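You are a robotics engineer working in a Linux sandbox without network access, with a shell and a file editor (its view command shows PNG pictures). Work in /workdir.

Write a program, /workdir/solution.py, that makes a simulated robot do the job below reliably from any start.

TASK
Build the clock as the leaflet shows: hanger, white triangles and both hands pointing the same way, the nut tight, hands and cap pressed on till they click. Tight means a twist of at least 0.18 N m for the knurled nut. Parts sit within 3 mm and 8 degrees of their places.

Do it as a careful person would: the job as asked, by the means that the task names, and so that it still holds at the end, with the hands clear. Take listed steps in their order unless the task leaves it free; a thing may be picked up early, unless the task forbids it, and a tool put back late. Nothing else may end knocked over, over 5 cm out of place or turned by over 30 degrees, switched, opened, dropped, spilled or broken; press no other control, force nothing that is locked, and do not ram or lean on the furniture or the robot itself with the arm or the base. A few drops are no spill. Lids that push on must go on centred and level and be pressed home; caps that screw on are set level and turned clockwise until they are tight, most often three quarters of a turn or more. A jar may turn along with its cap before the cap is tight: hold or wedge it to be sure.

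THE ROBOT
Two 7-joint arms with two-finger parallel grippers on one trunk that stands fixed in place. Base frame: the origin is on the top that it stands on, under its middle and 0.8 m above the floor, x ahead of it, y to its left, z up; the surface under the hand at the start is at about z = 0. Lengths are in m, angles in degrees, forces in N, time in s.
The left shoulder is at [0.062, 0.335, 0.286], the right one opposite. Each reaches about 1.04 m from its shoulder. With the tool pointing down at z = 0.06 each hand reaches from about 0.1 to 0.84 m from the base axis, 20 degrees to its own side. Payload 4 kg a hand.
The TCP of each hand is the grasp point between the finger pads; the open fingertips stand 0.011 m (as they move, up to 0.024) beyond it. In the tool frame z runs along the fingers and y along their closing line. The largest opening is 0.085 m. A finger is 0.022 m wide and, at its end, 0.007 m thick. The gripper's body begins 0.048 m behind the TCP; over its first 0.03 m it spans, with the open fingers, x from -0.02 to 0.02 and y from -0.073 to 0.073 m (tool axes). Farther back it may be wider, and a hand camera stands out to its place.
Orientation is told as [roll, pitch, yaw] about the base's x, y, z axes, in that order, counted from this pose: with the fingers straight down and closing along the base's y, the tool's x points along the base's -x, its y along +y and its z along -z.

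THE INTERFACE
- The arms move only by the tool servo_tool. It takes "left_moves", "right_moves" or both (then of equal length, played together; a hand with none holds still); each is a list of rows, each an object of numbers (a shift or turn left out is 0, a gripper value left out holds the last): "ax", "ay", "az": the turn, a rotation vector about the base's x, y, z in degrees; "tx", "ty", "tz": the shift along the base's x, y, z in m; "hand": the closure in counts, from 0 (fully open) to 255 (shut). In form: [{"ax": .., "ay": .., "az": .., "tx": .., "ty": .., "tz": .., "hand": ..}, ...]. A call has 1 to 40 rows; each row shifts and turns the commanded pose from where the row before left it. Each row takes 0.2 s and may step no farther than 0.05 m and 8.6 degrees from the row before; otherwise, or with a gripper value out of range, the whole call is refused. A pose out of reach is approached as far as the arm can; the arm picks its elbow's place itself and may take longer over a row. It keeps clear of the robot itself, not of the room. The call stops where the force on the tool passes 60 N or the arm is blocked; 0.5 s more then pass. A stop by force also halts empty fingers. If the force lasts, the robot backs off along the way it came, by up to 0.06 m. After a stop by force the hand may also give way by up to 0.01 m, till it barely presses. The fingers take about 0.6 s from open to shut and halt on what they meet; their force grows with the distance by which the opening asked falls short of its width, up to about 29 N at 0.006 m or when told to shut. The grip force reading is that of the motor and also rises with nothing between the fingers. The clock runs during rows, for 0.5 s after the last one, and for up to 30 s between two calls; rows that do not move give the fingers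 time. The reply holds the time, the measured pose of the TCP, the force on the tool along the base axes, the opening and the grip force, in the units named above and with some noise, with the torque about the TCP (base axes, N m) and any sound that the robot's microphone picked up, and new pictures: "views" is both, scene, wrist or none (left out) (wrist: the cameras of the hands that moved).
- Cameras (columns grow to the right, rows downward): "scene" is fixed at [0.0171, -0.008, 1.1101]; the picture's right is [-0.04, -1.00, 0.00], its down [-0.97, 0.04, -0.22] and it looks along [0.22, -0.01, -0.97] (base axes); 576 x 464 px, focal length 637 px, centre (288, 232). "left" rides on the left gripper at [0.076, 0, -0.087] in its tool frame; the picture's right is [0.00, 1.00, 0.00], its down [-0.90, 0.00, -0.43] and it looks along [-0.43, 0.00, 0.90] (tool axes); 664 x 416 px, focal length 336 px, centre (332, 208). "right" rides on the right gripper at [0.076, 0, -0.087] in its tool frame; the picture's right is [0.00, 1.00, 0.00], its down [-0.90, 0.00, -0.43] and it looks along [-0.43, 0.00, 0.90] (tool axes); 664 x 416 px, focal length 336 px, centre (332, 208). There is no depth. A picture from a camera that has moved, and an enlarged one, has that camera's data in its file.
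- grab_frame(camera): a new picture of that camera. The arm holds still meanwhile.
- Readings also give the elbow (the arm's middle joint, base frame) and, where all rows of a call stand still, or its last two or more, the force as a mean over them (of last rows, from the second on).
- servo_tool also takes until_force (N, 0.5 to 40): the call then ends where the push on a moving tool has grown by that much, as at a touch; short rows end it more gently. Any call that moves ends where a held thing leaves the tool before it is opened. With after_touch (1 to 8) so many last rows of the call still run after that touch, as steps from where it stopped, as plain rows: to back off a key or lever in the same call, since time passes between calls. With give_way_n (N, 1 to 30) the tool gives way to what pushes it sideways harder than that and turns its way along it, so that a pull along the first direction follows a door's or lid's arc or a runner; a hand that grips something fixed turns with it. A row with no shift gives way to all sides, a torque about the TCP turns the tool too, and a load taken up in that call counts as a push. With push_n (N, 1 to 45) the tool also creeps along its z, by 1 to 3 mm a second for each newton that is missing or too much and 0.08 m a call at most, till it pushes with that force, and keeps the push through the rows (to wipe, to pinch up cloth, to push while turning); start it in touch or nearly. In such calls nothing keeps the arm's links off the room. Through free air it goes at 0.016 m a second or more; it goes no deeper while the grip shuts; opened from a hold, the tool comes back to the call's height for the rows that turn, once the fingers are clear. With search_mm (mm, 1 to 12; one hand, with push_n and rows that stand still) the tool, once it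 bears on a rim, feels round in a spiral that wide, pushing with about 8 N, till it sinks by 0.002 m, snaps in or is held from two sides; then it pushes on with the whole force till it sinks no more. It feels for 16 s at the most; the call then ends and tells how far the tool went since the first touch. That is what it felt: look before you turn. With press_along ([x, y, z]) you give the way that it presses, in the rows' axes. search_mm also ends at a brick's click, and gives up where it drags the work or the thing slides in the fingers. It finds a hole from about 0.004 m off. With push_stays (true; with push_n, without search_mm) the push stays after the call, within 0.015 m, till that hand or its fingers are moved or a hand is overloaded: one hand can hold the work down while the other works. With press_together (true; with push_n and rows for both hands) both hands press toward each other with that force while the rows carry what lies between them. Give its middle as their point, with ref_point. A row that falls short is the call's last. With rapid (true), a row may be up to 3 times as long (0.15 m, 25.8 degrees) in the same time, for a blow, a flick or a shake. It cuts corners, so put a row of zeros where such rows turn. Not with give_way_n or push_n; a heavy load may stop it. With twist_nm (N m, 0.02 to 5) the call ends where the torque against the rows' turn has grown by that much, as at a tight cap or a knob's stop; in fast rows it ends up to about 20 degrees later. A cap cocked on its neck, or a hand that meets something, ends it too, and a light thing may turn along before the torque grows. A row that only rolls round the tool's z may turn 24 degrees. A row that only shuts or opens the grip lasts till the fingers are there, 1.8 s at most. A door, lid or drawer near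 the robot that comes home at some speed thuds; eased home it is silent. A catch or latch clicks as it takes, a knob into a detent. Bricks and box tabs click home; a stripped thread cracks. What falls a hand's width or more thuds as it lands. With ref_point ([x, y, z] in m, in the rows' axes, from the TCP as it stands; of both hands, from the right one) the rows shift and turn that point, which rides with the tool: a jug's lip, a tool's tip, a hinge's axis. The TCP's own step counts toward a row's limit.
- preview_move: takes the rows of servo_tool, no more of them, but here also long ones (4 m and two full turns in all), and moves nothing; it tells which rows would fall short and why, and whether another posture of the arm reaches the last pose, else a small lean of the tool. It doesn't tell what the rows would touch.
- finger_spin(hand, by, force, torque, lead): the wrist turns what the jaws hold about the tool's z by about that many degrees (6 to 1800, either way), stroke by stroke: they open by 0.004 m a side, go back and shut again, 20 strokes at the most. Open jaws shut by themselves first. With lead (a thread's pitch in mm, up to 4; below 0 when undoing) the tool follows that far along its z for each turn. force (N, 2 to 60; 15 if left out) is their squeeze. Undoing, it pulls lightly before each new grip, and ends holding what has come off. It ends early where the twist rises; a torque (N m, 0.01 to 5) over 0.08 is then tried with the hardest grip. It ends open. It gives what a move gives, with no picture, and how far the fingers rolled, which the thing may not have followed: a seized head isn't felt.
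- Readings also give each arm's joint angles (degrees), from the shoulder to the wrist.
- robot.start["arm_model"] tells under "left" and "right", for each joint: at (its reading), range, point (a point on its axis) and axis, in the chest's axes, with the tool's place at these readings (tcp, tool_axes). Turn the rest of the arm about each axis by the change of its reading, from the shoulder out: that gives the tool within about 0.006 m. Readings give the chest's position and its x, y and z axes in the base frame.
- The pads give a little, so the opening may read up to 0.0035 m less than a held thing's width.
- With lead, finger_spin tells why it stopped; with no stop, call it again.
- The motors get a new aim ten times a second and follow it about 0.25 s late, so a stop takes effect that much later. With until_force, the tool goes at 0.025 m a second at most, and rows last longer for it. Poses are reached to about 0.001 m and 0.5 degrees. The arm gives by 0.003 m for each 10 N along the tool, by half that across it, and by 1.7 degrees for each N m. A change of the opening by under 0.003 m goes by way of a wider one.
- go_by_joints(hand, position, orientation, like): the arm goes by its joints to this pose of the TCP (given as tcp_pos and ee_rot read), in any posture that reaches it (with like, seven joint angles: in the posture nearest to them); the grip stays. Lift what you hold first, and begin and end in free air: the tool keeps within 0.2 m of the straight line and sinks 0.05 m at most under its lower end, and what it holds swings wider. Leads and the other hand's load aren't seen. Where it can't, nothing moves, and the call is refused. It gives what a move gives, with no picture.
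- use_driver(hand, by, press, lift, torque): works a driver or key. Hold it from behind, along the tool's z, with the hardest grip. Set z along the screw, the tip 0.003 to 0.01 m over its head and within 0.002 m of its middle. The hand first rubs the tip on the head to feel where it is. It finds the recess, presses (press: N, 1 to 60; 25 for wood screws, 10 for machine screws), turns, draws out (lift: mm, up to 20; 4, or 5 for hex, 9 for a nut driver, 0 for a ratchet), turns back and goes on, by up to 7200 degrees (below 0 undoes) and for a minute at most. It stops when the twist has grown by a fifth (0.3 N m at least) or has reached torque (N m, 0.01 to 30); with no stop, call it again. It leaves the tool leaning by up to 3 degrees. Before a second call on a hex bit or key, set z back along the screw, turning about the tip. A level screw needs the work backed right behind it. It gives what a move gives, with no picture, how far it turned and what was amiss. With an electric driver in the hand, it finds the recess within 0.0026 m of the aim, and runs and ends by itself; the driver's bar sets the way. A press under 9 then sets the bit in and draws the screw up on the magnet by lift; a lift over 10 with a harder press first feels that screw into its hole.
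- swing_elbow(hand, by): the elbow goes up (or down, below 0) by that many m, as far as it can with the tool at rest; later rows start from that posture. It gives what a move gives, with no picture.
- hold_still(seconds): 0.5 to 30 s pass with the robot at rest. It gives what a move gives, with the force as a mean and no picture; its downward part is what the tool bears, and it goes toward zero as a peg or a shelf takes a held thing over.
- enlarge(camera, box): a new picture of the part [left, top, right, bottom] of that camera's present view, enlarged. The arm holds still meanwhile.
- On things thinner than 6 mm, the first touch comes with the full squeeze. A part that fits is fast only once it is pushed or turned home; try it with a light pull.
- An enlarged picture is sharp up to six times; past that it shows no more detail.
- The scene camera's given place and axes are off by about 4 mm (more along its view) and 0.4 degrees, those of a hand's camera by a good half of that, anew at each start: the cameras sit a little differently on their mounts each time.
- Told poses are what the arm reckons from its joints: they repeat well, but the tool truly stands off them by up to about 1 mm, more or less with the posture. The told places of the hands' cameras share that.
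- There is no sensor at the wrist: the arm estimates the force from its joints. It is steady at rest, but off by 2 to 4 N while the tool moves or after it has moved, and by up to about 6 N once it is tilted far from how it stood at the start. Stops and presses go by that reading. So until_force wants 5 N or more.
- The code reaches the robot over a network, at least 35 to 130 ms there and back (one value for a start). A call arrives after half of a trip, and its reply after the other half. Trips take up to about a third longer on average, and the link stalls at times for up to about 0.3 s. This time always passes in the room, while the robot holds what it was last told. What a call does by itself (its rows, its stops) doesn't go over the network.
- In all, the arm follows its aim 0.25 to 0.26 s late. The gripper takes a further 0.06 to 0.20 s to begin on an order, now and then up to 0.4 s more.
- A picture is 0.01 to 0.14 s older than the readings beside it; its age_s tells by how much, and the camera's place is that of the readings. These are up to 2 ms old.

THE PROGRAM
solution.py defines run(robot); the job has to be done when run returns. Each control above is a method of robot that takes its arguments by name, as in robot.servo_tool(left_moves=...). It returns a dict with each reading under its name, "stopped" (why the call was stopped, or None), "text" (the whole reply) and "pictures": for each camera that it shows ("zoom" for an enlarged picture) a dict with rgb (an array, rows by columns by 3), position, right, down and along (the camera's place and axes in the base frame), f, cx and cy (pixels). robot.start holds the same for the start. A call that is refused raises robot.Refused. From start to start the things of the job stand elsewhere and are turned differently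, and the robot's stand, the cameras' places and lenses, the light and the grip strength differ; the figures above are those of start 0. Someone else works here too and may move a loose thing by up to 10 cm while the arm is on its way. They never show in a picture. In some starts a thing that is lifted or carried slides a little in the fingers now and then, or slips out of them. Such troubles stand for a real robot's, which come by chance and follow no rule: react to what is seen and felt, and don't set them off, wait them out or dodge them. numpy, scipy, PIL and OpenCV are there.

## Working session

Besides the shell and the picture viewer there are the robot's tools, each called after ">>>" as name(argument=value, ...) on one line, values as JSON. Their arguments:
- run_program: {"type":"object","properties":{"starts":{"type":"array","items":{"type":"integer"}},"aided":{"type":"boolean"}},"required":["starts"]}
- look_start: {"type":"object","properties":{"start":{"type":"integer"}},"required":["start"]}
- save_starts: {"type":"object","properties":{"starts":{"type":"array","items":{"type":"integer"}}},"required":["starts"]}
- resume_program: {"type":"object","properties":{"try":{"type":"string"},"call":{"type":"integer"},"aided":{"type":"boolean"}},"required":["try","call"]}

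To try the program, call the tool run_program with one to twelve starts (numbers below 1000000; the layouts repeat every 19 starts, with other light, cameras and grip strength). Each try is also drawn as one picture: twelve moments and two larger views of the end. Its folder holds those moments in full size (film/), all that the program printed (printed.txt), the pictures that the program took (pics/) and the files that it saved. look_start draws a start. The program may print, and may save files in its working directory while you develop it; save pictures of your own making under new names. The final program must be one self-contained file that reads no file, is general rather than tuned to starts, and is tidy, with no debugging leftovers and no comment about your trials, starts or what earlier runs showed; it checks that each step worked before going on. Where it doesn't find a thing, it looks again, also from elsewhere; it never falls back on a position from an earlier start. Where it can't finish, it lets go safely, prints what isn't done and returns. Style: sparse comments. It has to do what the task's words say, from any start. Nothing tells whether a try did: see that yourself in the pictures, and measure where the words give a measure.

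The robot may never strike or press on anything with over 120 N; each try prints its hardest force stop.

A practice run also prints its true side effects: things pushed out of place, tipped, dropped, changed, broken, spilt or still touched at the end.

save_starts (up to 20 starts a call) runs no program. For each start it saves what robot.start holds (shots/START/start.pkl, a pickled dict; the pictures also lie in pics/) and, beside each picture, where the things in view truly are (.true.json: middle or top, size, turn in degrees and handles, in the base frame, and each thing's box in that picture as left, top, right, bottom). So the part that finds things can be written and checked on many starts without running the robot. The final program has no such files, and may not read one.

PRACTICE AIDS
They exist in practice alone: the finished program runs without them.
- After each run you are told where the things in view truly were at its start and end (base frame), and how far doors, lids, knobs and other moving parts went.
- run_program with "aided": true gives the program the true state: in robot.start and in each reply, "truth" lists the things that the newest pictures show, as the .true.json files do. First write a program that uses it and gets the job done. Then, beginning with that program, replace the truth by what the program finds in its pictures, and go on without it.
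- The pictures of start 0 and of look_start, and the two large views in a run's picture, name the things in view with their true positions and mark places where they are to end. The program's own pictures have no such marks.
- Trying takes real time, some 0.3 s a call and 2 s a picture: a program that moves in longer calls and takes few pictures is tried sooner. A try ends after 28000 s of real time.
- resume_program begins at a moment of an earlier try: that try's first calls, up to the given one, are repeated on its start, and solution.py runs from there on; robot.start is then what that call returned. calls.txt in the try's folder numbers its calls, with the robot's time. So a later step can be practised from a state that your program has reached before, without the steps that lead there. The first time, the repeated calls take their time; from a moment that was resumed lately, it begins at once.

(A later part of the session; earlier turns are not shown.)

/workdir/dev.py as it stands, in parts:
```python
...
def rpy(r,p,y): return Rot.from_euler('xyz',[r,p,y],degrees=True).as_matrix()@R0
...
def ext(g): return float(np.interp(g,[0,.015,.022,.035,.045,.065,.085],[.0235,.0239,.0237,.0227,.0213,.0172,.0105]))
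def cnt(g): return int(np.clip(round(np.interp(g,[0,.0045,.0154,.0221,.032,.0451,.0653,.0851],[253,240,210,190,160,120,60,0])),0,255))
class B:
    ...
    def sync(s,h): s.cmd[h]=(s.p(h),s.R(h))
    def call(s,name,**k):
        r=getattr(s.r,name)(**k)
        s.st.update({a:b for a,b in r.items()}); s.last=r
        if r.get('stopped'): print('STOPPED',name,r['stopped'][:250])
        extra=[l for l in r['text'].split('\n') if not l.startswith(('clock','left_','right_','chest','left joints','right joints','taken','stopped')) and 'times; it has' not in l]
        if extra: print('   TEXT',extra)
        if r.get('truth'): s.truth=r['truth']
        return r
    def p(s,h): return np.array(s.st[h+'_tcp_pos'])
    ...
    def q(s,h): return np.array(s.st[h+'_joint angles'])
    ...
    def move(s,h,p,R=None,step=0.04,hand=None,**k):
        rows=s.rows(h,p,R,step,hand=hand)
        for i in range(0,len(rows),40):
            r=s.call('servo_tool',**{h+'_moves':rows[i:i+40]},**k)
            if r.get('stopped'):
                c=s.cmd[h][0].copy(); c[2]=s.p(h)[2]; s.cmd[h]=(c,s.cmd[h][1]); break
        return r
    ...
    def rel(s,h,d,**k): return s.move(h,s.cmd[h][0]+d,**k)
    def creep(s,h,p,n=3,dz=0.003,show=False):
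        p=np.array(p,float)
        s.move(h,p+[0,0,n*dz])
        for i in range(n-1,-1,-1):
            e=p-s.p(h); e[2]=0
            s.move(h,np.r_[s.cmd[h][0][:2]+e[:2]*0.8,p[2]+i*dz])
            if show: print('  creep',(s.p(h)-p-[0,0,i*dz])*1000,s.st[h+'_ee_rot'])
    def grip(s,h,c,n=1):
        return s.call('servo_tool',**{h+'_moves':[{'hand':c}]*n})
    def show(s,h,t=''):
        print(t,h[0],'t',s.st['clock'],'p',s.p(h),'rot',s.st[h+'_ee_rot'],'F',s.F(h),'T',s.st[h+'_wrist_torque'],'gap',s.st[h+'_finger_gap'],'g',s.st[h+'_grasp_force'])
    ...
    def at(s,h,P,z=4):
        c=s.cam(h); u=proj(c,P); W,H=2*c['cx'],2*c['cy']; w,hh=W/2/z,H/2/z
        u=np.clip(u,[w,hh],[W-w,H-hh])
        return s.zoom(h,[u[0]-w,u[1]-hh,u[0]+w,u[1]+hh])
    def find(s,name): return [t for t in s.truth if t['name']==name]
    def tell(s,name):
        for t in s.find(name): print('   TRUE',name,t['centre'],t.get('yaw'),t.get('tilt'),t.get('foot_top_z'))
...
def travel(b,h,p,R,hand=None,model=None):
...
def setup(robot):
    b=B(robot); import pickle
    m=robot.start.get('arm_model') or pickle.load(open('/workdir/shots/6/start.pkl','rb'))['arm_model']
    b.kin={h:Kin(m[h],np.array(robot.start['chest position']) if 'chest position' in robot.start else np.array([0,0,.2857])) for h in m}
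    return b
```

View /workdir/v/a.png

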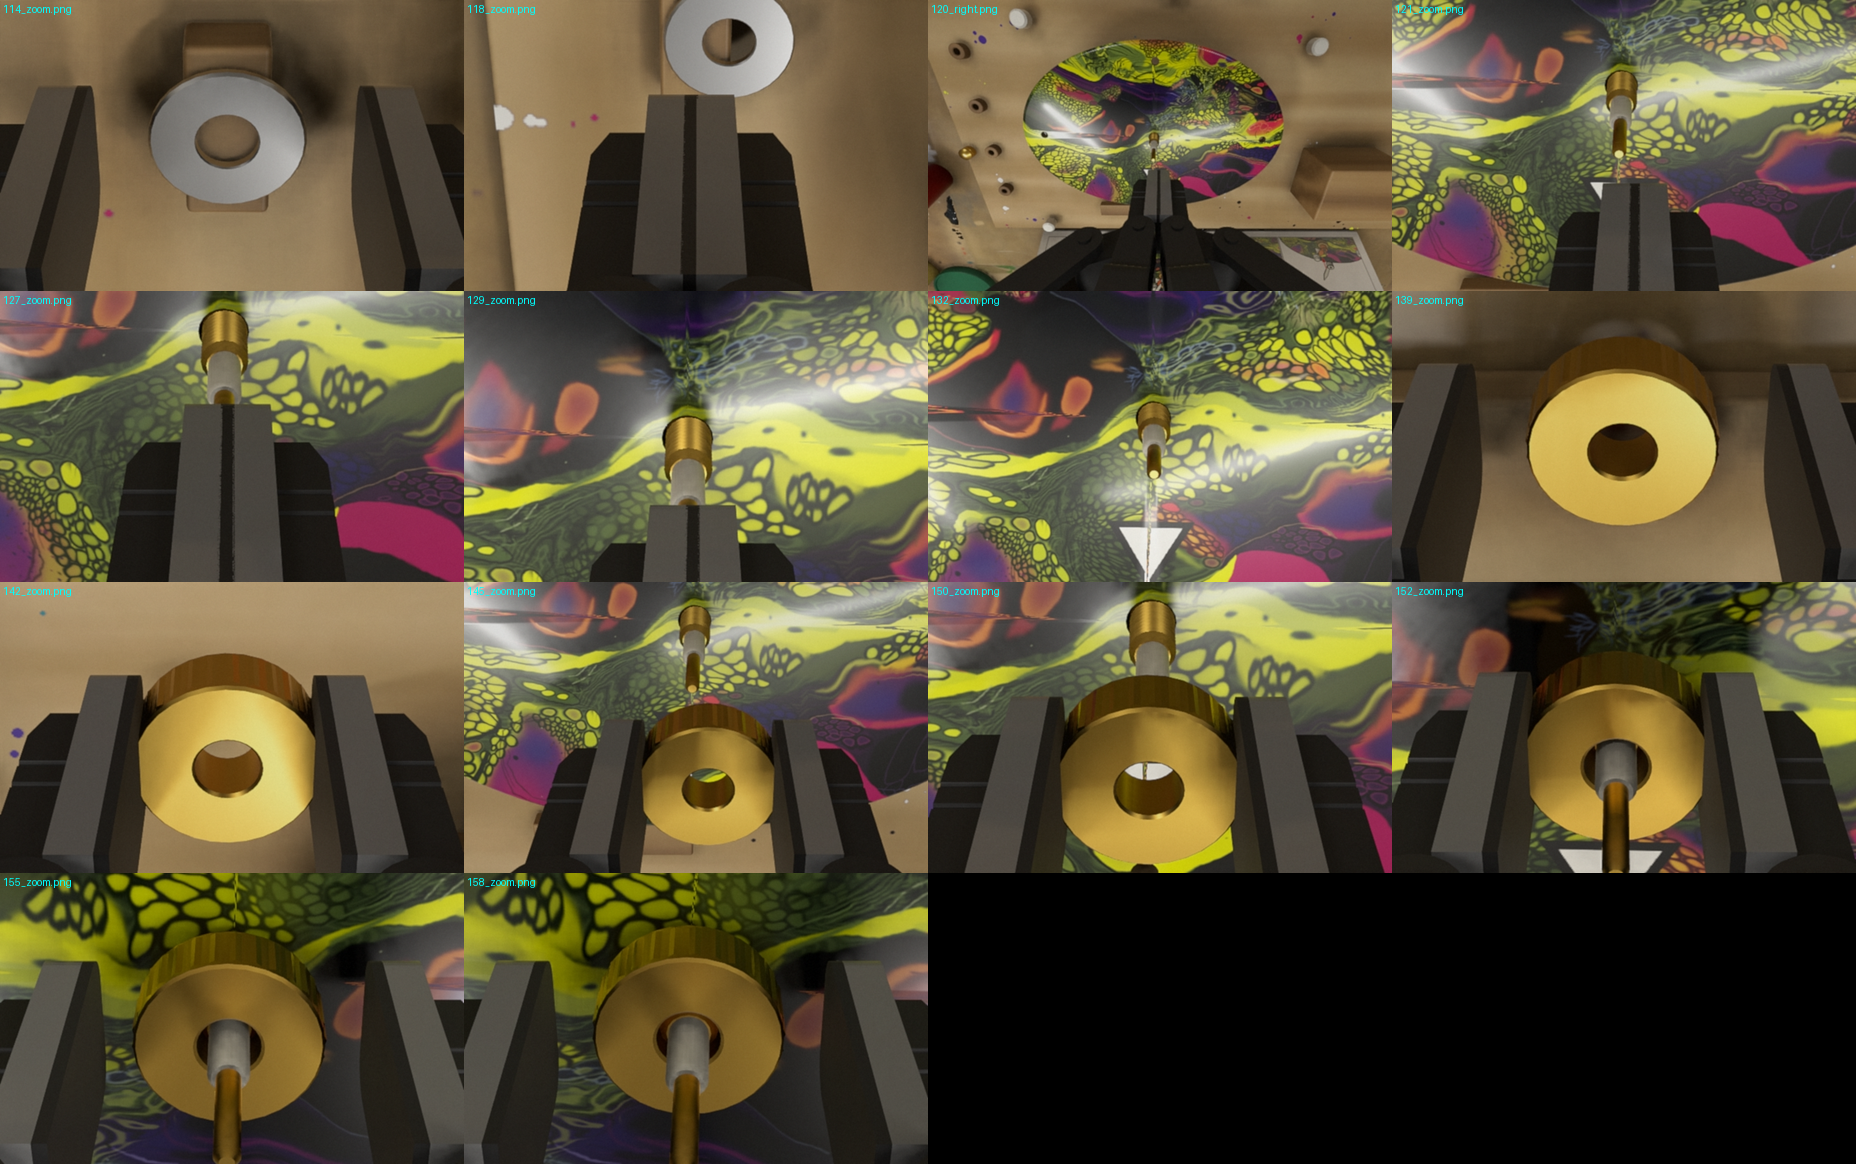

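```bash
cd /workdir; cat > solution.py <<'EOF'
import sys,os,time
sys.path.insert(0,'/workdir')
from dev import *
def run(robot):
    b=setup(robot)
    M=np.array([0.335,-0.01,0]); y=np.array([0,1,0]); z=np.array([0,0,1])
    h='right'
    e=ext(.022)
    print(b.q(h)); t=b.st['clock']; b.call('swing_elbow',hand=h,by=0.3); print('swing',b.q(h),b.st['clock']-t); b.show(h)
    b.creep(h,[.217,.005,.014+e]); b.at(h,[.217,.005,.02],4)
    b.grip(h,cnt(.018)); b.show(h,'steel'); b.rel(h,[0,0,.11]); b.at(h,b.p(h)+[0,0,-e],4); b.tell('steel washer')
    travel(b,h,M+[0,0,.13+e],rpy(0,0,0))
    b.creep(h,M+[0,0,.106+e],show=True); b.at(h,M+[0,0,.1],4)
    b.move(h,b.cmd[h][0]*[1,1,0]+[0,0,.06+e],step=.01,until_force=6); b.show(h,'down'); b.at(h,M+[0.0,0,.065],4); b.tell('steel washer')
    b.grip(h,cnt(.034)); b.rel(h,[0,0,.08]); b.at(h,M+[0.0,0,.08],4); b.tell('steel washer')
    e=ext(.026)
    t=b.st['clock']; b.call('go_by_joints',hand=h,position=[.182,-.11,.15],orientation=[0,0,0],like=[40,10,0,130,0,40,90]); b.sync(h); print('gbj',b.q(h),b.st['clock']-t); b.show(h)
    b.move(h,[.182,-.11,.1],rpy(0,0,0),hand=cnt(.04))
    b.creep(h,[.182,-.11,.0105+e]); b.at(h,[.182,-.11,.015],4)
    b.grip(h,255); b.show(h,'nut'); b.rel(h,[0,0,.11]); b.tell('knurled nut')
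    travel(b,h,M+[0,0,.13+e],rpy(0,0,0))
    b.creep(h,M+[0,0,.106+e],show=True); b.at(h,M+[0,0,.1],4)
    b.move(h,b.cmd[h][0]*[1,1,0]+[0,0,.06+e],step=.01,until_force=6); b.show(h,'down'); b.at(h,M+[0.0,0,.075],4); b.tell('knurled nut')
    for i in range(6):
        b.call('servo_tool',right_moves=[{'az':-22,'tz':-.001*22/360}]*11,twist_nm=0.15); b.show(h,'turned'); print(b.q(h))
        b.at(h,M+[0.0,0,.075],4); b.tell('knurled nut'); b.tell('poured clock face')
        if b.last['stopped']: break
        b.grip(h,cnt(.034)); b.call('servo_tool',right_moves=[{'az':22}]*11); b.grip(h,cnt(.021)); b.show(h,'regrip')
EOF
```

```text
(no output)
```

>>> resume_program(try="010_start6", call=90, aided=true)

```text
start 6: the program ran to its end; ended at 203 s after 67 calls; force stops 0; side effects: ck nut is still touched; picture: runs/011_start6/film.png
truly, at the start (base frame, m): clock hanger middle [0.453, -0.045, 0.018], turned 0.0 degrees; rubber washer middle [0.217, 0.07, 0.019], turned -90.0 degrees; poured clock face middle [0.4, 0.19, 0.062], turned -90.0 degrees; steel washer middle [0.217, 0.005, 0.018], turned -90.0 degrees; hour stud middle [0.474, -0.141, 0.017], turned -20.0 degrees; hour stud middle [0.351, -0.126, 0.017], turned 14.0 degrees; hour stud middle [0.269, 0.13, 0.017], turned 97.0 degrees; hour stud middle [0.351, 0.086, 0.017], turned -78.0 degrees; knurled nut middle [0.182, -0.11, 0.014], turned 151.0 degrees; hour hand middle [0.129, -0.055, 0.005], turned 99.0 degrees; minute hand middle [0.146, 0.201, 0.005], turned -125.0 degrees; centre cap middle [0.377, -0.213, 0.015], turned -4.0 degrees; clock leaflet middle [0.595, 0.05, 0.133], turned -90.0 degrees; clock kit board middle [0.335, 0.04, 0.03], turned -90.0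 degrees; clock movement middle [0.335, -0.01, 0.07], turned -90.0 degrees; cup of magenta paint middle [0.416, -0.272, 0.024], turned -90.0 degrees
truly, at the end (base frame, m): poured clock face middle [0.335, -0.011, 0.062], turned -94.0 degrees; steel washer middle [0.334, -0.01, 0.066], turned -2.0 degrees; hour stud middle [0.474, -0.141, 0.017], turned -20.0 degrees; hour stud middle [0.351, -0.126, 0.017], turned 14.0 degrees; hour stud middle [0.269, 0.13, 0.017], turned 97.0 degrees; hour stud middle [0.249, -0.121, 0.017], turned -138.0 degrees; knurled nut middle [0.334, -0.01, 0.074], turned 31.0 degrees; hour hand middle [0.129, -0.055, 0.005], turned 99.0 degrees; minute hand middle [0.146, 0.201, 0.005], turned -125.0 degrees; centre cap middle [0.377, -0.213, 0.015], turned -4.0 degrees; clock movement middle [0.334, -0.01, 0.07], turned -90.0 degrees; clock kit board middle [0.335, 0.04, 0.03], turned -90.0 degrees; wet coaster middle [0.295, 0.505, 0.063], turned 110.0 degrees; clock leaflet middle [0.595, 0.05, 0.133], turned -90.0 degrees; yoghurt pot middle [0.295, 0.505, 0.03], turned 30.0 degrees; blower switch middle [0.49, 0.395, 0.043], slid to 0.0 (shut 0.0, open 0.009)
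truly, parts that move: blower switch slides from 0 (shut) to 9 (open) mm: 0 at the start, 0 to 0 on the way, 0 at the end
 face [0.335, -0.01, 0.062] -92.0 0 [0.059, 0.065]
   TEXT ['right hand out of reach, approached as far as the arm can: row 9 (row 9: joint 6, 7 at its end (1 is at the shoulder); short by 0.001 m and 11.0 degrees)']
regrip r t 147.6 p [ 0.3345 -0.0099  0.0985] rot [0.0, 0.1, 115.4] F [-0.6  0.   0. ] T [0.13, -0.02, 0.14] gap 0.0243 g 9.9
turned r t 151.3 p [ 0.3341 -0.0097  0.0977] rot [0.0, 0.2, -126.6] F [ 1.   0.3 -0.7] T [0.14, 0.19, 0.08] gap 0.0237 g 8.9
[ 76.6  35.3  39.9 109.7 -31.1  46.   33.8]
   TRUE knurled nut [0.334, -0.01, 0.078] -149.0 1 [0.073, 0.083]
   TRUE poured clock face [0.335, -0.011, 0.063] -92.0 1 [0.058, 0.067]
regrip r t 158.6 p [ 0.3344 -0.01    0.0966] rot [0.0, 0.1, 115.4] F [-0.2 -0.9 -0.6] T [0.27, 0.0, 0.1] gap 0.0253 g 12.9
turned r t 162.3 p [ 0.3342 -0.0097  0.0956] rot [-0.3, 0.2, -126.6] F [ 0.3 -1.5  0.4] T [0.32, 0.07, -0.01] gap 0.0237 g 9.2
[ 76.2  35.5  39.7 109.7 -31.5  46.   34.2]
   TRUE knurled nut [0.334, -0.01, 0.077] -14.0 0 [0.072, 0.081]
   TRUE poured clock face [0.335, -0.01, 0.062] -92.0 0 [0.059, 0.066]
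regrip r t 168.5 p [ 0.3342 -0.0097  0.0959] rot [-0.1, -0.1, 115.1] F [-0.3 -0.1 -0.7] T [0.2, -0.14, -0.01] gap 0.0253 g 12.4
turned r t 173.8 p [ 0.3344 -0.0099  0.0951] rot [0.1, 0.2, -126.8] F [ 1.2 -0.1 -1.1] T [0.14, 0.06, 0.09] gap 0.0237 g 9.1
[ 76.1  35.4  39.2 109.8 -30.9  45.4  33.4]
   TRUE knurled nut [0.334, -0.01, 0.076] 121.0 1 [0.072, 0.081]
   TRUE poured clock face [0.335, -0.011, 0.062] -94.0 1 [0.058, 0.067]
regrip r t 180.4 p [ 0.3346 -0.0098  0.0953] rot [0.0, 0.0, 115.3] F [-0.3 -0.2 -0.2] T [0.14, -0.1, -0.01] gap 0.0253 g 12.6
turned r t 185.1 p [ 0.3345 -0.0103  0.094 ] rot [-0.2, 0.3, -126.7] F [ 1.1  0.1 -0.7] T [0.15, 0.14, 0.0] gap 0.0237 g 9.1
[ 75.8  35.4  39.1 109.9 -31.3  45.4  34. ]
   TRUE knurled nut [0.334, -0.01, 0.075] -104.0 0 [0.071, 0.08]
   TRUE poured clock face [0.335, -0.011, 0.062] -94.0 0 [0.059, 0.065]
regrip r t 191.8 p [ 0.3337 -0.0096  0.0939] rot [-0.4, 0.0, 115.3] F [ 0.3  0.5 -0.5] T [0.08, 0.03, 0.08] gap 0.0253 g 12.6
turned r t 195.6 p [ 0.3344 -0.0094  0.0921] rot [0.0, 0.0, -127.0] F [ 0.3 -0.8  0.1] T [0.23, -0.21, 0.0] gap 0.0237 g 8.5
[ 75.5  35.7  38.4 109.7 -30.7  45.3  33. ]
   TRUE knurled nut [0.334, -0.01, 0.074] 31.0 1 [0.07, 0.079]
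   TRUE poured clock face [0.335, -0.01, 0.062] -94.0 0 [0.059, 0.066]
regrip r t 203.1 p [ 0.3343 -0.01    0.093 ] rot [-0.1, 0.1, 115.0] F [-0.7  0.5  0.4] T [0.12, -0.19, 0.1] gap 0.0253 g 12.3
```

```bash
cd /workdir; cut -c1-190 runs/011_start6/printed.txt | head -30
```

```text
[ 18.   33.3 -70.1 107.3  34.8  65.1 -11. ]
   TEXT ['right hand out of reach, approached as far as the arm can: row 1']
swing [ 44.   18.5 -27.  108.   10.1  56.1  14.6] 2.299999999999997
 r t 104.7 p [0.2175 0.0087 0.2005] rot [0.0, -0.3, -90.0] F [-0.4  0.1 -0.3] T [0.04, -0.02, 0.09] gap 0.0355 g 0.0
steel r t 109.7 p [0.2171 0.0055 0.0382] rot [-0.1, 0.1, -89.9] F [-0.2  0.6  0.6] T [0.06, -0.06, 0.01] gap 0.0221 g 9.6
   TRUE steel washer [0.216, 0.004, 0.128] -90.0 1 [0.127, 0.129]
travel right [ 18.  34. -47. 103.  30.  56. 103.] [ 17.5  34.2 -47.4 103.2  29.8  56.2 102.7]
  creep [-0.1 -0.3  0.1] [-0.2, 0.1, -0.2]
  creep [ 0.1 -0.2 -0.2] [-0.2, 0.1, -0.2]
  creep [-0.2  0.7 -0.2] [-0.2, 0.1, -0.3]
STOPPED servo_tool stopped in row 5 (right hand): the force on the tool changed by as much as was asked; the commanded pose now lies on the row's line, as far along as the tool got
down r t 119.9 p [ 0.3345 -0.0099  0.0885] rot [-0.2, 0.1, -0.2] F [ 0.5 -0.8  1.1] T [0.21, 0.27, 0.04] gap 0.0221 g 10.1
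   TRUE steel washer [0.335, -0.01, 0.069] 0.0 4 [0.067, 0.071]
   TRUE steel washer [0.335, -0.01, 0.066] 0.0 0 [0.065, 0.067]
gbj [ 42.7   8.2 -20.  133.1   4.6  39.2 114.1] 2.200000000000003
 r t 124.9 p [ 0.182  -0.1099  0.1501] rot [0.0, -0.1, 0.2] F [ 0.   0.2 -0.5] T [0.03, 0.09, -0.01] gap 0.0333 g 0.1
nut r t 130.3 p [ 0.1822 -0.1102  0.0337] rot [-0.1, 0.0, -0.3] F [-0.8  0.3 -0.3] T [0.19, -0.15, 0.03] gap 0.0237 g 20.6
   TRUE knurled nut [0.182, -0.11, 0.123] 158.0 1 [0.119, 0.128]
travel right [ 37.  27. -17. 104.  10.  50. 122.] [ 37.7  26.9 -16.2 104.    9.6  50.5 121.4]
  creep [ 0.5     0.2    -0.2923] [-0.2, 0.0, -0.3]
  creep [-0.1    -0.2     0.4077] [-0.2, 0.0, -0.3]
  creep [ 0.1     0.2    -0.6923] [-0.2, 0.0, -0.3]
STOPPED servo_tool stopped in row 5 (right hand): the force on the tool changed by as much as was asked; the commanded pose now lies on the row's line, as far along as the tool got
down r t 138.8 p [ 0.3347 -0.0095  0.0983] rot [-0.1, 0.0, -0.3] F [-0.2 -0.1  0.3] T [0.13, -0.02, 0.0] gap 0.0237 g 20.6
   TRUE knurled nut [0.335, -0.01, 0.078] 158.0 0 [0.074, 0.083]
STOPPED servo_tool stopped in row 4 (right hand): the torque grew by the amount asked; the commanded pose is now the measured one
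turned r t 141.6 p [ 0.3349 -0.0094  0.0981] rot [-0.1, 0.0, -72.0] F [-0.6  0.4  0. ] T [0.04, -0.06, 0.06] gap 0.0237 g 20.9
[ 53.6  31.1   6.2 108.3  -5.   40.9  63.5]
   TRUE knurled nut [0.335, -0.01, 0.078] 86.0 0 [0.074, 0.083]
   TRUE poured clock face [0.335, -0.01, 0.062] -92.0 0 [0.059, 0.065]
```

```bash
cd /workdir
tail -2 runs/011_start6/calls.txt
cat > solution.py <<'EOF'
import sys,os,time
sys.path.insert(0,'/workdir')
from dev import *
def run(robot):
    b=setup(robot)
    M=np.array([0.335,-0.01,0]); y=np.array([0,1,0]); z=np.array([0,0,1])
    h='right'
    def st(t):
        b.show(h,t); b.at(h,M+[0.0,0,.075],4); b.tell('knurled nut'); b.tell('poured clock face'); b.tell('clock movement')
    for i in range(3):
        b.call('servo_tool',right_moves=[{'az':-22,'tz':-.001*22/360}]*11)
        b.grip(h,cnt(.034)); b.call('servo_tool',right_moves=[{'az':22}]*11); b.grip(h,cnt(.021))
    st('own')
    for i in range(3):
        r=b.call('finger_spin',hand=h,by=720,lead=1.0,torque=0.25); st('spin'); print(r['text'][-300:].replace('\n','; '))
        if r.get('fingers rolled',720)<700: break
    b.grip(h,255); b.call('hold_still',seconds=1); b.show(h,'regrip')
    for i in range(8):
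        b.call('servo_tool',right_moves=[{'az':-2},{},{},{}]); b.show(h,'turn'); b.at(h,M+[0.0,0,.075],4); b.tell('knurled nut'); b.tell('poured clock face'); b.tell('clock movement')
EOF
```

```text
156 201.9 s servo_tool
157 203.1 s servo_tool
```

>>> resume_program(try="011_start6", call=157, aided=true)

```text
start 6: the program ran to its end; ended at 282 s after 33 calls; force stops 0; side effects: ck nut is still touched; picture: runs/012_start6/film.png
truly, at the start (base frame, m): clock hanger middle [0.453, -0.045, 0.018], turned 0.0 degrees; rubber washer middle [0.217, 0.07, 0.019], turned -90.0 degrees; poured clock face middle [0.4, 0.19, 0.062], turned -90.0 degrees; steel washer middle [0.217, 0.005, 0.018], turned -90.0 degrees; hour stud middle [0.474, -0.141, 0.017], turned -20.0 degrees; hour stud middle [0.351, -0.126, 0.017], turned 14.0 degrees; hour stud middle [0.269, 0.13, 0.017], turned 97.0 degrees; hour stud middle [0.351, 0.086, 0.017], turned -78.0 degrees; knurled nut middle [0.182, -0.11, 0.014], turned 151.0 degrees; hour hand middle [0.129, -0.055, 0.005], turned 99.0 degrees; minute hand middle [0.146, 0.201, 0.005], turned -125.0 degrees; centre cap middle [0.377, -0.213, 0.015], turned -4.0 degrees; clock leaflet middle [0.595, 0.05, 0.133], turned -90.0 degrees; clock kit board middle [0.335, 0.04, 0.03], turned -90.0 degrees; clock movement middle [0.335, -0.01, 0.07], turned -90.0 degrees; cup of magenta paint middle [0.416, -0.272, 0.024], turned -90.0 degrees
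truly, at the end (base frame, m): poured clock face middle [0.336, -0.01, 0.062], turned 91.0 degrees; hour stud middle [0.474, -0.141, 0.017], turned -20.0 degrees; hour stud middle [0.351, -0.126, 0.017], turned 14.0 degrees; hour stud middle [0.269, 0.13, 0.017], turned 97.0 degrees; hour stud middle [0.249, -0.121, 0.017], turned -138.0 degrees; knurled nut middle [0.335, -0.01, 0.071], turned 135.0 degrees; hour hand middle [0.129, -0.055, 0.005], turned 99.0 degrees; minute hand middle [0.146, 0.201, 0.005], turned -125.0 degrees; centre cap middle [0.377, -0.213, 0.015], turned -4.0 degrees; clock movement middle [0.335, -0.01, 0.07], turned -91.0 degrees; clock kit board middle [0.335, 0.04, 0.03], turned -90.0 degrees; wet coaster middle [0.295, 0.505, 0.063], turned 110.0 degrees; clock leaflet middle [0.595, 0.05, 0.133], turned -90.0 degrees; yoghurt pot middle [0.295, 0.505, 0.03], turned 30.0 degrees; cup of magenta paint middle [0.416, -0.272, 0.024], turned -90.0 degrees; blower switch middle [0.49, 0.395, 0.043], slid to 0.0 (shut 0.0, open 0.009)
truly, parts that move: blower switch slides from 0 (shut) to 9 (open) mm: 0 at the start, 0 to 0 on the way, 0 at the end
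.05, 0.14] gap 0.024 g 20.5
   TRUE knurled nut [0.335, -0.01, 0.071] 138.0 0 [0.066, 0.075]
   TRUE poured clock face [0.336, -0.01, 0.062] 93.0 0 [0.059, 0.065]
   TRUE clock movement [0.335, -0.01, 0.07] -91.0 0 [0.037, 0.103]
turn r t 272.5 p [ 0.3338 -0.0092  0.0904] rot [0.0, 0.2, -24.0] F [ 1.  -0.8 -0.5] T [0.26, 0.17, 0.3] gap 0.0243 g 20.8
   TRUE knurled nut [0.335, -0.01, 0.071] 138.0 0 [0.066, 0.075]
   TRUE poured clock face [0.336, -0.01, 0.062] 92.0 0 [0.059, 0.065]
   TRUE clock movement [0.335, -0.01, 0.07] -91.0 0 [0.037, 0.103]
turn r t 274.0 p [ 0.3337 -0.0091  0.0903] rot [0.0, 0.2, -26.0] F [-0.1 -0.3 -0.2] T [0.35, 0.07, 0.17] gap 0.0243 g 20.9
   TRUE knurled nut [0.335, -0.01, 0.071] 137.0 0 [0.066, 0.075]
   TRUE poured clock face [0.336, -0.01, 0.062] 92.0 0 [0.059, 0.065]
   TRUE clock movement [0.335, -0.01, 0.07] -91.0 0 [0.037, 0.103]
turn r t 275.5 p [ 0.3337 -0.0091  0.0903] rot [0.1, 0.3, -28.0] F [-1.2  1.7  0. ] T [0.2, 0.11, 0.27] gap 0.025 g 20.9
   TRUE knurled nut [0.335, -0.01, 0.071] 137.0 0 [0.066, 0.075]
   TRUE poured clock face [0.336, -0.01, 0.062] 92.0 0 [0.059, 0.065]
   TRUE clock movement [0.335, -0.01, 0.07] -91.0 0 [0.037, 0.103]
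turn r t 277.0 p [ 0.334  -0.0092  0.0903] rot [0.1, 0.3, -29.9] F [ 0.3 -0.1  0.1] T [0.19, 0.1, 0.15] gap 0.025 g 20.8
   TRUE knurled nut [0.335, -0.01, 0.071] 136.0 0 [0.066, 0.075]
   TRUE poured clock face [0.336, -0.01, 0.062] 92.0 0 [0.059, 0.065]
   TRUE clock movement [0.335, -0.01, 0.07] -91.0 0 [0.037, 0.103]
turn r t 278.4 p [ 0.3339 -0.0091  0.0903] rot [0.1, 0.3, -31.9] F [-0.3 -0.7  0.2] T [0.36, 0.09, 0.32] gap 0.025 g 21.1
   TRUE knurled nut [0.335, -0.01, 0.071] 136.0 0 [0.066, 0.075]
   TRUE poured clock face [0.336, -0.01, 0.062] 92.0 0 [0.059, 0.065]
   TRUE clock movement [0.335, -0.01, 0.07] -91.0 0 [0.037, 0.103]
turn r t 280.0 p [ 0.334  -0.0091  0.0903] rot [0.1, 0.3, -34.0] F [ 0.6 -0.6 -0.1] T [0.15, 0.18, 0.17] gap 0.0253 g 20.2
   TRUE knurled nut [0.335, -0.01, 0.071] 136.0 0 [0.066, 0.075]
   TRUE poured clock face [0.336, -0.01, 0.062] 92.0 0 [0.059, 0.065]
   TRUE clock movement [0.335, -0.01, 0.07] -91.0 0 [0.037, 0.103]
turn r t 281.4 p [ 0.3341 -0.0092  0.0902] rot [0.1, 0.3, -35.9] F [ 0.7 -1.3 -0.4] T [0.15, -0.02, 0.24] gap 0.0253 g 21.1
   TRUE knurled nut [0.335, -0.01, 0.071] 135.0 0 [0.066, 0.075]
   TRUE poured clock face [0.336, -0.01, 0.062] 91.0 0 [0.059, 0.065]
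   TRUE clock movement [0.335, -0.01, 0.07] -91.0 0 [0.037, 0.103]
```

```bash
cd /workdir; cut -c1-330 runs/012_start6/printed.txt | head -24
```

```text
own r t 238.6 p [ 0.3339 -0.0101  0.0892] rot [-0.1, 0.3, 115.4] F [ 0.2 -0.4 -1. ] T [0.21, 0.07, 0.05] gap 0.0253 g 12.1
   TRUE knurled nut [0.334, -0.01, 0.072] 77.0 0 [0.067, 0.076]
   TRUE poured clock face [0.334, -0.01, 0.062] 177.0 0 [0.059, 0.065]
   TRUE clock movement [0.334, -0.01, 0.07] -90.0 0 [0.037, 0.103]
STOPPED finger_spin the twist at the wrist rose to the torque asked for
   TEXT ['fingers rolled: 311.0', 'strokes: 4']
spin r t 267.0 p [ 0.3339 -0.0093  0.0904] rot [0.0, 0.2, -20.1] F [-0.7 -0.9 -0.4] T [0.22, -0.16, 0.07] gap 0.0381 g 0.1
   TRUE knurled nut [0.335, -0.01, 0.071] 139.0 0 [0.066, 0.075]
   TRUE poured clock face [0.336, -0.01, 0.062] 93.0 0 [0.059, 0.065]
   TRUE clock movement [0.335, -0.01, 0.07] -91.0 0 [0.037, 0.103]
right_joint angles: [12.2, 48.3, -60.1, 107.3, 50.8, 56.4, 64.3]; right_elbow: [0.365, -0.273, 0.5702]; chest position: [0.0001, 0.0002, 0.2856]; chest axes: [[1.0, 0.0, 0.0], [0.0, 1.0, 0.0], [0.0, 0.0, 1.0]]; fingers rolled: 311.0; strokes: 4; stopped: the twist at the wrist rose to the torque asked for
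regrip r t 269.6 p [ 0.3339 -0.0093  0.0904] rot [0.0, 0.2, -20.1] F [-0.6 -0.6 -0.2] T [0.27, -0.18, 0.16] gap 0.024 g 21.0
turn r t 271.0 p [ 0.3338 -0.0092  0.0904] rot [0.0, 0.2, -21.9] F [-0.5 -0.9 -0.1] T [0.4, -0.05, 0.14] gap 0.024 g 20.5
   TRUE knurled nut [0.335, -0.01, 0.071] 138.0 0 [0.066, 0.075]
   TRUE poured clock face [0.336, -0.01, 0.062] 93.0 0 [0.059, 0.065]
   TRUE clock movement [0.335, -0.01, 0.07] -91.0 0 [0.037, 0.103]
turn r t 272.5 p [ 0.3338 -0.0092  0.0904] rot [0.0, 0.2, -24.0] F [ 1.  -0.8 -0.5] T [0.26, 0.17, 0.3] gap 0.0243 g 20.8
   TRUE knurled nut [0.335, -0.01, 0.071] 138.0 0 [0.066, 0.075]
   TRUE poured clock face [0.336, -0.01, 0.062] 92.0 0 [0.059, 0.065]
   TRUE clock movement [0.335, -0.01, 0.07] -91.0 0 [0.037, 0.103]
turn r t 274.0 p [ 0.3337 -0.0091  0.0903] rot [0.0, 0.2, -26.0] F [-0.1 -0.3 -0.2] T [0.35, 0.07, 0.17] gap 0.0243 g 20.9
   TRUE knurled nut [0.335, -0.01, 0.071] 137.0 0 [0.066, 0.075]
   TRUE poured clock face [0.336, -0.01, 0.062] 92.0 0 [0.059, 0.065]
   TRUE clock movement [0.335, -0.01, 0.07] -91.0 0 [0.037, 0.103]
```

```bash
cd /workdir
tail -1 runs/012_start6/calls.txt
cat > solution.py <<'EOF'
import sys,os,time
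sys.path.insert(0,'/workdir')
from dev import *
def run(robot):
    b=setup(robot)
    M=np.array([0.335,-0.01,0]); y=np.array([0,1,0]); z=np.array([0,0,1])
    h='right'
    b.grip(h,cnt(.04)); b.rel(h,[0,0,.1])
    b.call('go_by_joints',hand=h,position=[.3,-.1,.2],orientation=[0,0,0],like=[30,20,0,110,0,50,120]); b.sync(h)
    e=ext(.014)
    a=np.radians(1); Rz=np.array([[np.cos(a),-np.sin(a),0],[np.sin(a),np.cos(a),0],[0,0,1]])
    for S,H,off,mode in (([.249,-.121],[-.0585,0,0],0,'touch'),([.269,.13],[0,.089,0],.0012,'touch'),([.351,-.126],[0,-.089,0],.002,'search')):
        H=np.array([.3357,-.01,0])+Rz@H
        yaw=0 if S[0]<.3 else 80
        travel(b,h,S+[.15],rpy(0,0,yaw),hand=cnt(.024))
        if S[0]>.3: b.move(h,[.351,-.134,.09]); b.move(h,[.351,-.134,.016+e])
        b.creep(h,S+[.016+e],dz=.001); b.at(h,S+[.02],6)
        b.grip(h,255); b.show(h,'stud')
        if S[0]>.3: b.rel(h,[0,-.01,0.002])
        b.rel(h,[0,0,.11])
        travel(b,h,H+[0,0,.1+e],rpy(0,0,0)); b.at(h,H+[0,0,.08],3)
        b.creep(h,H+[off,0,.075+e],show=True)
        b.move(h,b.cmd[h][0]*[1,1,0]+[0,0,.06+e],step=.005,until_force=6); b.show(h,'down'); b.at(h,H+[0,0,.07],6); b.tell('hour stud')
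        if b.p(h)[2]>.069+e:
            b.call('servo_tool',right_moves=[{}]*2,push_n=12,search_mm=3); b.show(h,'search'); b.at(h,H+[0,0,.07],6)
        else:
            b.call('servo_tool',right_moves=[{}]*5,push_n=12); b.show(h,'push'); b.at(h,H+[0,0,.07],6)
        b.sync(h); b.grip(h,cnt(.024)); b.rel(h,[0,0,.08]); b.at(h,H+[0,0,.07],6)
        for t in b.find('hour stud'):
            if t['centre'][2]>.05: print(t)
    for name,P,yaw,d,L,top in (('hour hand',[.129,-.055],99,.015,.046,.089),('minute hand',[.146,.201],-125,.015,.068,.103)):
        u=np.array([-np.sin(np.radians(yaw)),np.cos(np.radians(yaw)),0]); hub=np.r_[P,0]-u*(L/2-d/2)
        ty=(yaw+90+180)%360-180
        if ty>90 or ty<-90: ty=ty-180*np.sign(ty); fl=180
        else: fl=0
        travel(b,h,hub+[0.03,0,.2],rpy(0,0,ty),hand=cnt(.026)); b.move(h,hub+[0,0,.08]); b.at(h,hub,3)
        b.creep(h,hub+[0,0,.002+e]); b.at(h,hub+[0,0,.005],3); b.grip(h,255); b.show(h,name); b.rel(h,[0.02,0,.15]); b.at(h,b.p(h)+[0,0,-e],3); b.tell(name)
        travel(b,h,M+[0,0,.13+e],rpy(0,0,fl)); b.at(h,M+[0,0,.12],3)
        b.creep(h,M+[0,0,.107+e],show=True); b.at(h,M+[0,0,.107],5); b.tell(name)
        b.move(h,b.cmd[h][0]*[1,1,0]+[0,0,.07+e],step=.005,until_force=6); b.show(h,'down'); b.at(h,b.p(h)+[0,0,-e],5); b.tell(name)
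        b.call('servo_tool',right_moves=[{}]*2,push_n=20,search_mm=3); b.show(h,'search'); b.at(h,b.p(h)+[0,0,-e],5); b.tell(name)
        b.sync(h); b.grip(h,cnt(.026)); b.rel(h,[0,0,.06]); b.at(h,M+[0,0,.09],4); b.tell(name); b.rel(h,[0,0,.04])
    name='centre cap'; P=[.377,-.213]
    travel(b,h,P+[.15],rpy(0,0,-90+180),hand=cnt(.022)); b.creep(h,P+[.0115+e]); b.at(h,P+[.015],6); b.grip(h,255); b.show(h,name); b.rel(h,[0,0,.13]); b.at(h,b.p(h)+[0,0,-e],6)
    travel(b,h,M+[0,0,.13+e],rpy(0,0,0)); b.at(h,M+[0,0,.12],3)
    b.creep(h,M+[0,0,.108+e],show=True); b.at(h,M+[0,0,.107],5); b.tell(name)
    b.move(h,b.cmd[h][0]*[1,1,0]+[0,0,.09+e],step=.005,until_force=6); b.show(h,'down'); b.at(h,b.p(h)+[0,0,-e],5); b.tell(name)
    b.call('servo_tool',right_moves=[{}]*2,push_n=20,search_mm=3); b.show(h,'search'); b.at(h,b.p(h)+[0,0,-e],5); b.tell(name)
    b.sync(h); b.grip(h,cnt(.026)); b.rel(h,[0,0,.06]); b.at(h,M+[0,0,.09],4); b.tell(name); b.tell('minute hand'); b.tell('hour hand')
EOF
```

```text
190 281.6 s enlarge
```

>>> resume_program(try="012_start6", call=190, aided=true)

```text
start 6: the program ran to its end; ended at 470 s after 144 calls; force stops 0; side effects: none; picture: runs/013_start6/film.png
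truly, at the start (base frame, m): clock hanger middle [0.453, -0.045, 0.018], turned 0.0 degrees; rubber washer middle [0.217, 0.07, 0.019], turned -90.0 degrees; poured clock face middle [0.4, 0.19, 0.062], turned -90.0 degrees; steel washer middle [0.217, 0.005, 0.018], turned -90.0 degrees; hour stud middle [0.474, -0.141, 0.017], turned -20.0 degrees; hour stud middle [0.351, -0.126, 0.017], turned 14.0 degrees; hour stud middle [0.269, 0.13, 0.017], turned 97.0 degrees; hour stud middle [0.351, 0.086, 0.017], turned -78.0 degrees; knurled nut middle [0.182, -0.11, 0.014], turned 151.0 degrees; hour hand middle [0.129, -0.055, 0.005], turned 99.0 degrees; minute hand middle [0.146, 0.201, 0.005], turned -125.0 degrees; centre cap middle [0.377, -0.213, 0.015], turned -4.0 degrees; clock leaflet middle [0.595, 0.05, 0.133], turned -90.0 degrees; clock kit board middle [0.335, 0.04, 0.03], turned -90.0 degrees; clock movement middle [0.335, -0.01, 0.07], turned -90.0 degrees; cup of magenta paint middle [0.416, -0.272, 0.024], turned -90.0 degrees
truly, at the end (base frame, m): poured clock face middle [0.336, -0.003, 0.062], turned 95.0 degrees; steel washer middle [0.336, -0.004, 0.066], turned -174.0 degrees; hour stud middle [0.474, -0.136, 0.017], turned -20.0 degrees; hour stud middle [0.381, -0.166, 0.018], turned 168.0 degrees; hour stud middle [0.354, 0.13, 0.016], turned -102.0 degrees; hour stud middle [0.278, -0.008, 0.067], turned -128.0 degrees; knurled nut middle [0.335, -0.004, 0.071], turned 138.0 degrees; hour hand middle [0.347, -0.02, 0.072], turned 50.0 degrees; minute hand middle [0.146, 0.201, 0.005], turned -125.0 degrees; centre cap middle [0.44, -0.14, 0.015], turned -9.0 degrees; clock movement middle [0.335, -0.004, 0.07], turned -90.0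 degrees; clock kit board middle [0.335, 0.046, 0.03], turned -90.0 degrees; wet coaster middle [0.295, 0.505, 0.063], turned 110.0 degrees; yoghurt pot middle [0.295, 0.505, 0.03], turned 30.0 degrees; clock leaflet middle [0.595, 0.05, 0.133], turned -90.0 degrees; blower switch middle [0.49, 0.395, 0.043], slid to 0.0 (shut 0.0, open 0.009)
truly, parts that move: blower switch slides from 0 (shut) to 9 (open) mm: 0 at the start, 0 to 0 on the way, 0 at the end
ow 1: the arm would meet the other arm; short by 0.03 m and 0.0 degrees)']
minute hand r t 412.1 p [0.1594 0.2036 0.1514] rot [0.5, -0.3, -44.0] F [-0.4 -0.3  0.1] T [0.18, 0.03, 0.03] gap 0.0 g 16.2
   TRUE minute hand [0.146, 0.201, 0.005] -125.0 0 [0.0, 0.01]
travel right [ 34.  27. -22. 104.  13.  51. 119.] [ 25.3  25.7 -14.5  79.4   6.3  75.1 131. ]
  creep [ 23.4     -8.3    125.7267] [0.3, -0.6, -9.2]
  creep [  6.1     -2.     125.2267] [0.3, -0.6, -9.3]
  creep [  1.2     -0.2    125.2267] [0.3, -0.5, -9.2]
   TRUE minute hand [0.146, 0.201, 0.005] -125.0 0 [0.0, 0.01]
down r t 422.8 p [ 0.3359 -0.0106  0.2189] rot [0.3, -0.4, -9.2] F [-1.  -0.7  0.2] T [0.2, -0.14, 0.14] gap 0.0 g 16.2
   TRUE minute hand [0.146, 0.201, 0.005] -125.0 0 [0.0, 0.01]
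search r t 435.5 p [ 0.336  -0.0101  0.1396] rot [0.3, -0.5, -9.2] F [-1.  -0.2 -0.6] T [0.14, 0.01, -0.05] gap 0.0 g 16.4
   TRUE minute hand [0.146, 0.201, 0.005] -125.0 0 [0.0, 0.01]
   TRUE minute hand [0.146, 0.201, 0.005] -125.0 0 [0.0, 0.01]
travel right [ 51.  19.  39. 121. -17.  45. -91.] [ 51.4  19.2  39.5 120.8 -17.   45.6 -91.4]
centre cap r t 451.1 p [ 0.3768 -0.2131  0.0361] rot [0.1, 0.1, 90.1] F [ 0.7  0.2 -0.1] T [0.16, -0.05, 0.08] gap 0.0 g 17.4
travel right [ 30.  28. -27. 104.  16.  52. 116.] [ 30.8  28.1 -26.3 103.8  15.3  51.6 116. ]
  creep [-0.2     0.2     1.3267] [0.1, 0.0, -0.1]
  creep [-0.2     0.4     1.0267] [0.1, 0.0, -0.1]
  creep [ 0.3    -0.5     1.9267] [0.1, 0.0, -0.1]
   TRUE centre cap [0.44, -0.14, 0.015] -9.0 0 [0.009, 0.02]
STOPPED servo_tool stopped in row 4 (right hand): the force on the tool changed by as much as was asked; the commanded pose now lies on the row's line, as far along as the tool got
down r t 464.8 p [ 0.3352 -0.01    0.1258] rot [0.1, 0.0, -0.1] F [-0.5  0.2  1.6] T [0.1, -0.05, 0.0] gap 0.0 g 17.1
   TRUE centre cap [0.44, -0.14, 0.015] -9.0 0 [0.009, 0.02]
STOPPED servo_tool stopped in row 2 (right hand): it sank and bears again, or is held from two sides; the commanded pose is now the measured one
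   TEXT ['the right tool went since the first touch: [0.0001, -0.0013, -0.0048]']
search r t 467.9 p [ 0.3354 -0.0111  0.1204] rot [0.6, -0.2, 0.0] F [-1.  -1.5  2.6] T [0.1, -0.01, 0.11] gap 0.0 g 17.1
   TRUE centre cap [0.44, -0.14, 0.015] -9.0 0 [0.009, 0.02]
   TRUE centre cap [0.44, -0.14, 0.015] -9.0 0 [0.009, 0.02]
   TRUE minute hand [0.146, 0.201, 0.005] -125.0 0 [0.0, 0.01]
   TRUE hour hand [0.347, -0.02, 0.072] 50.0 90 [0.063, 0.08]
```

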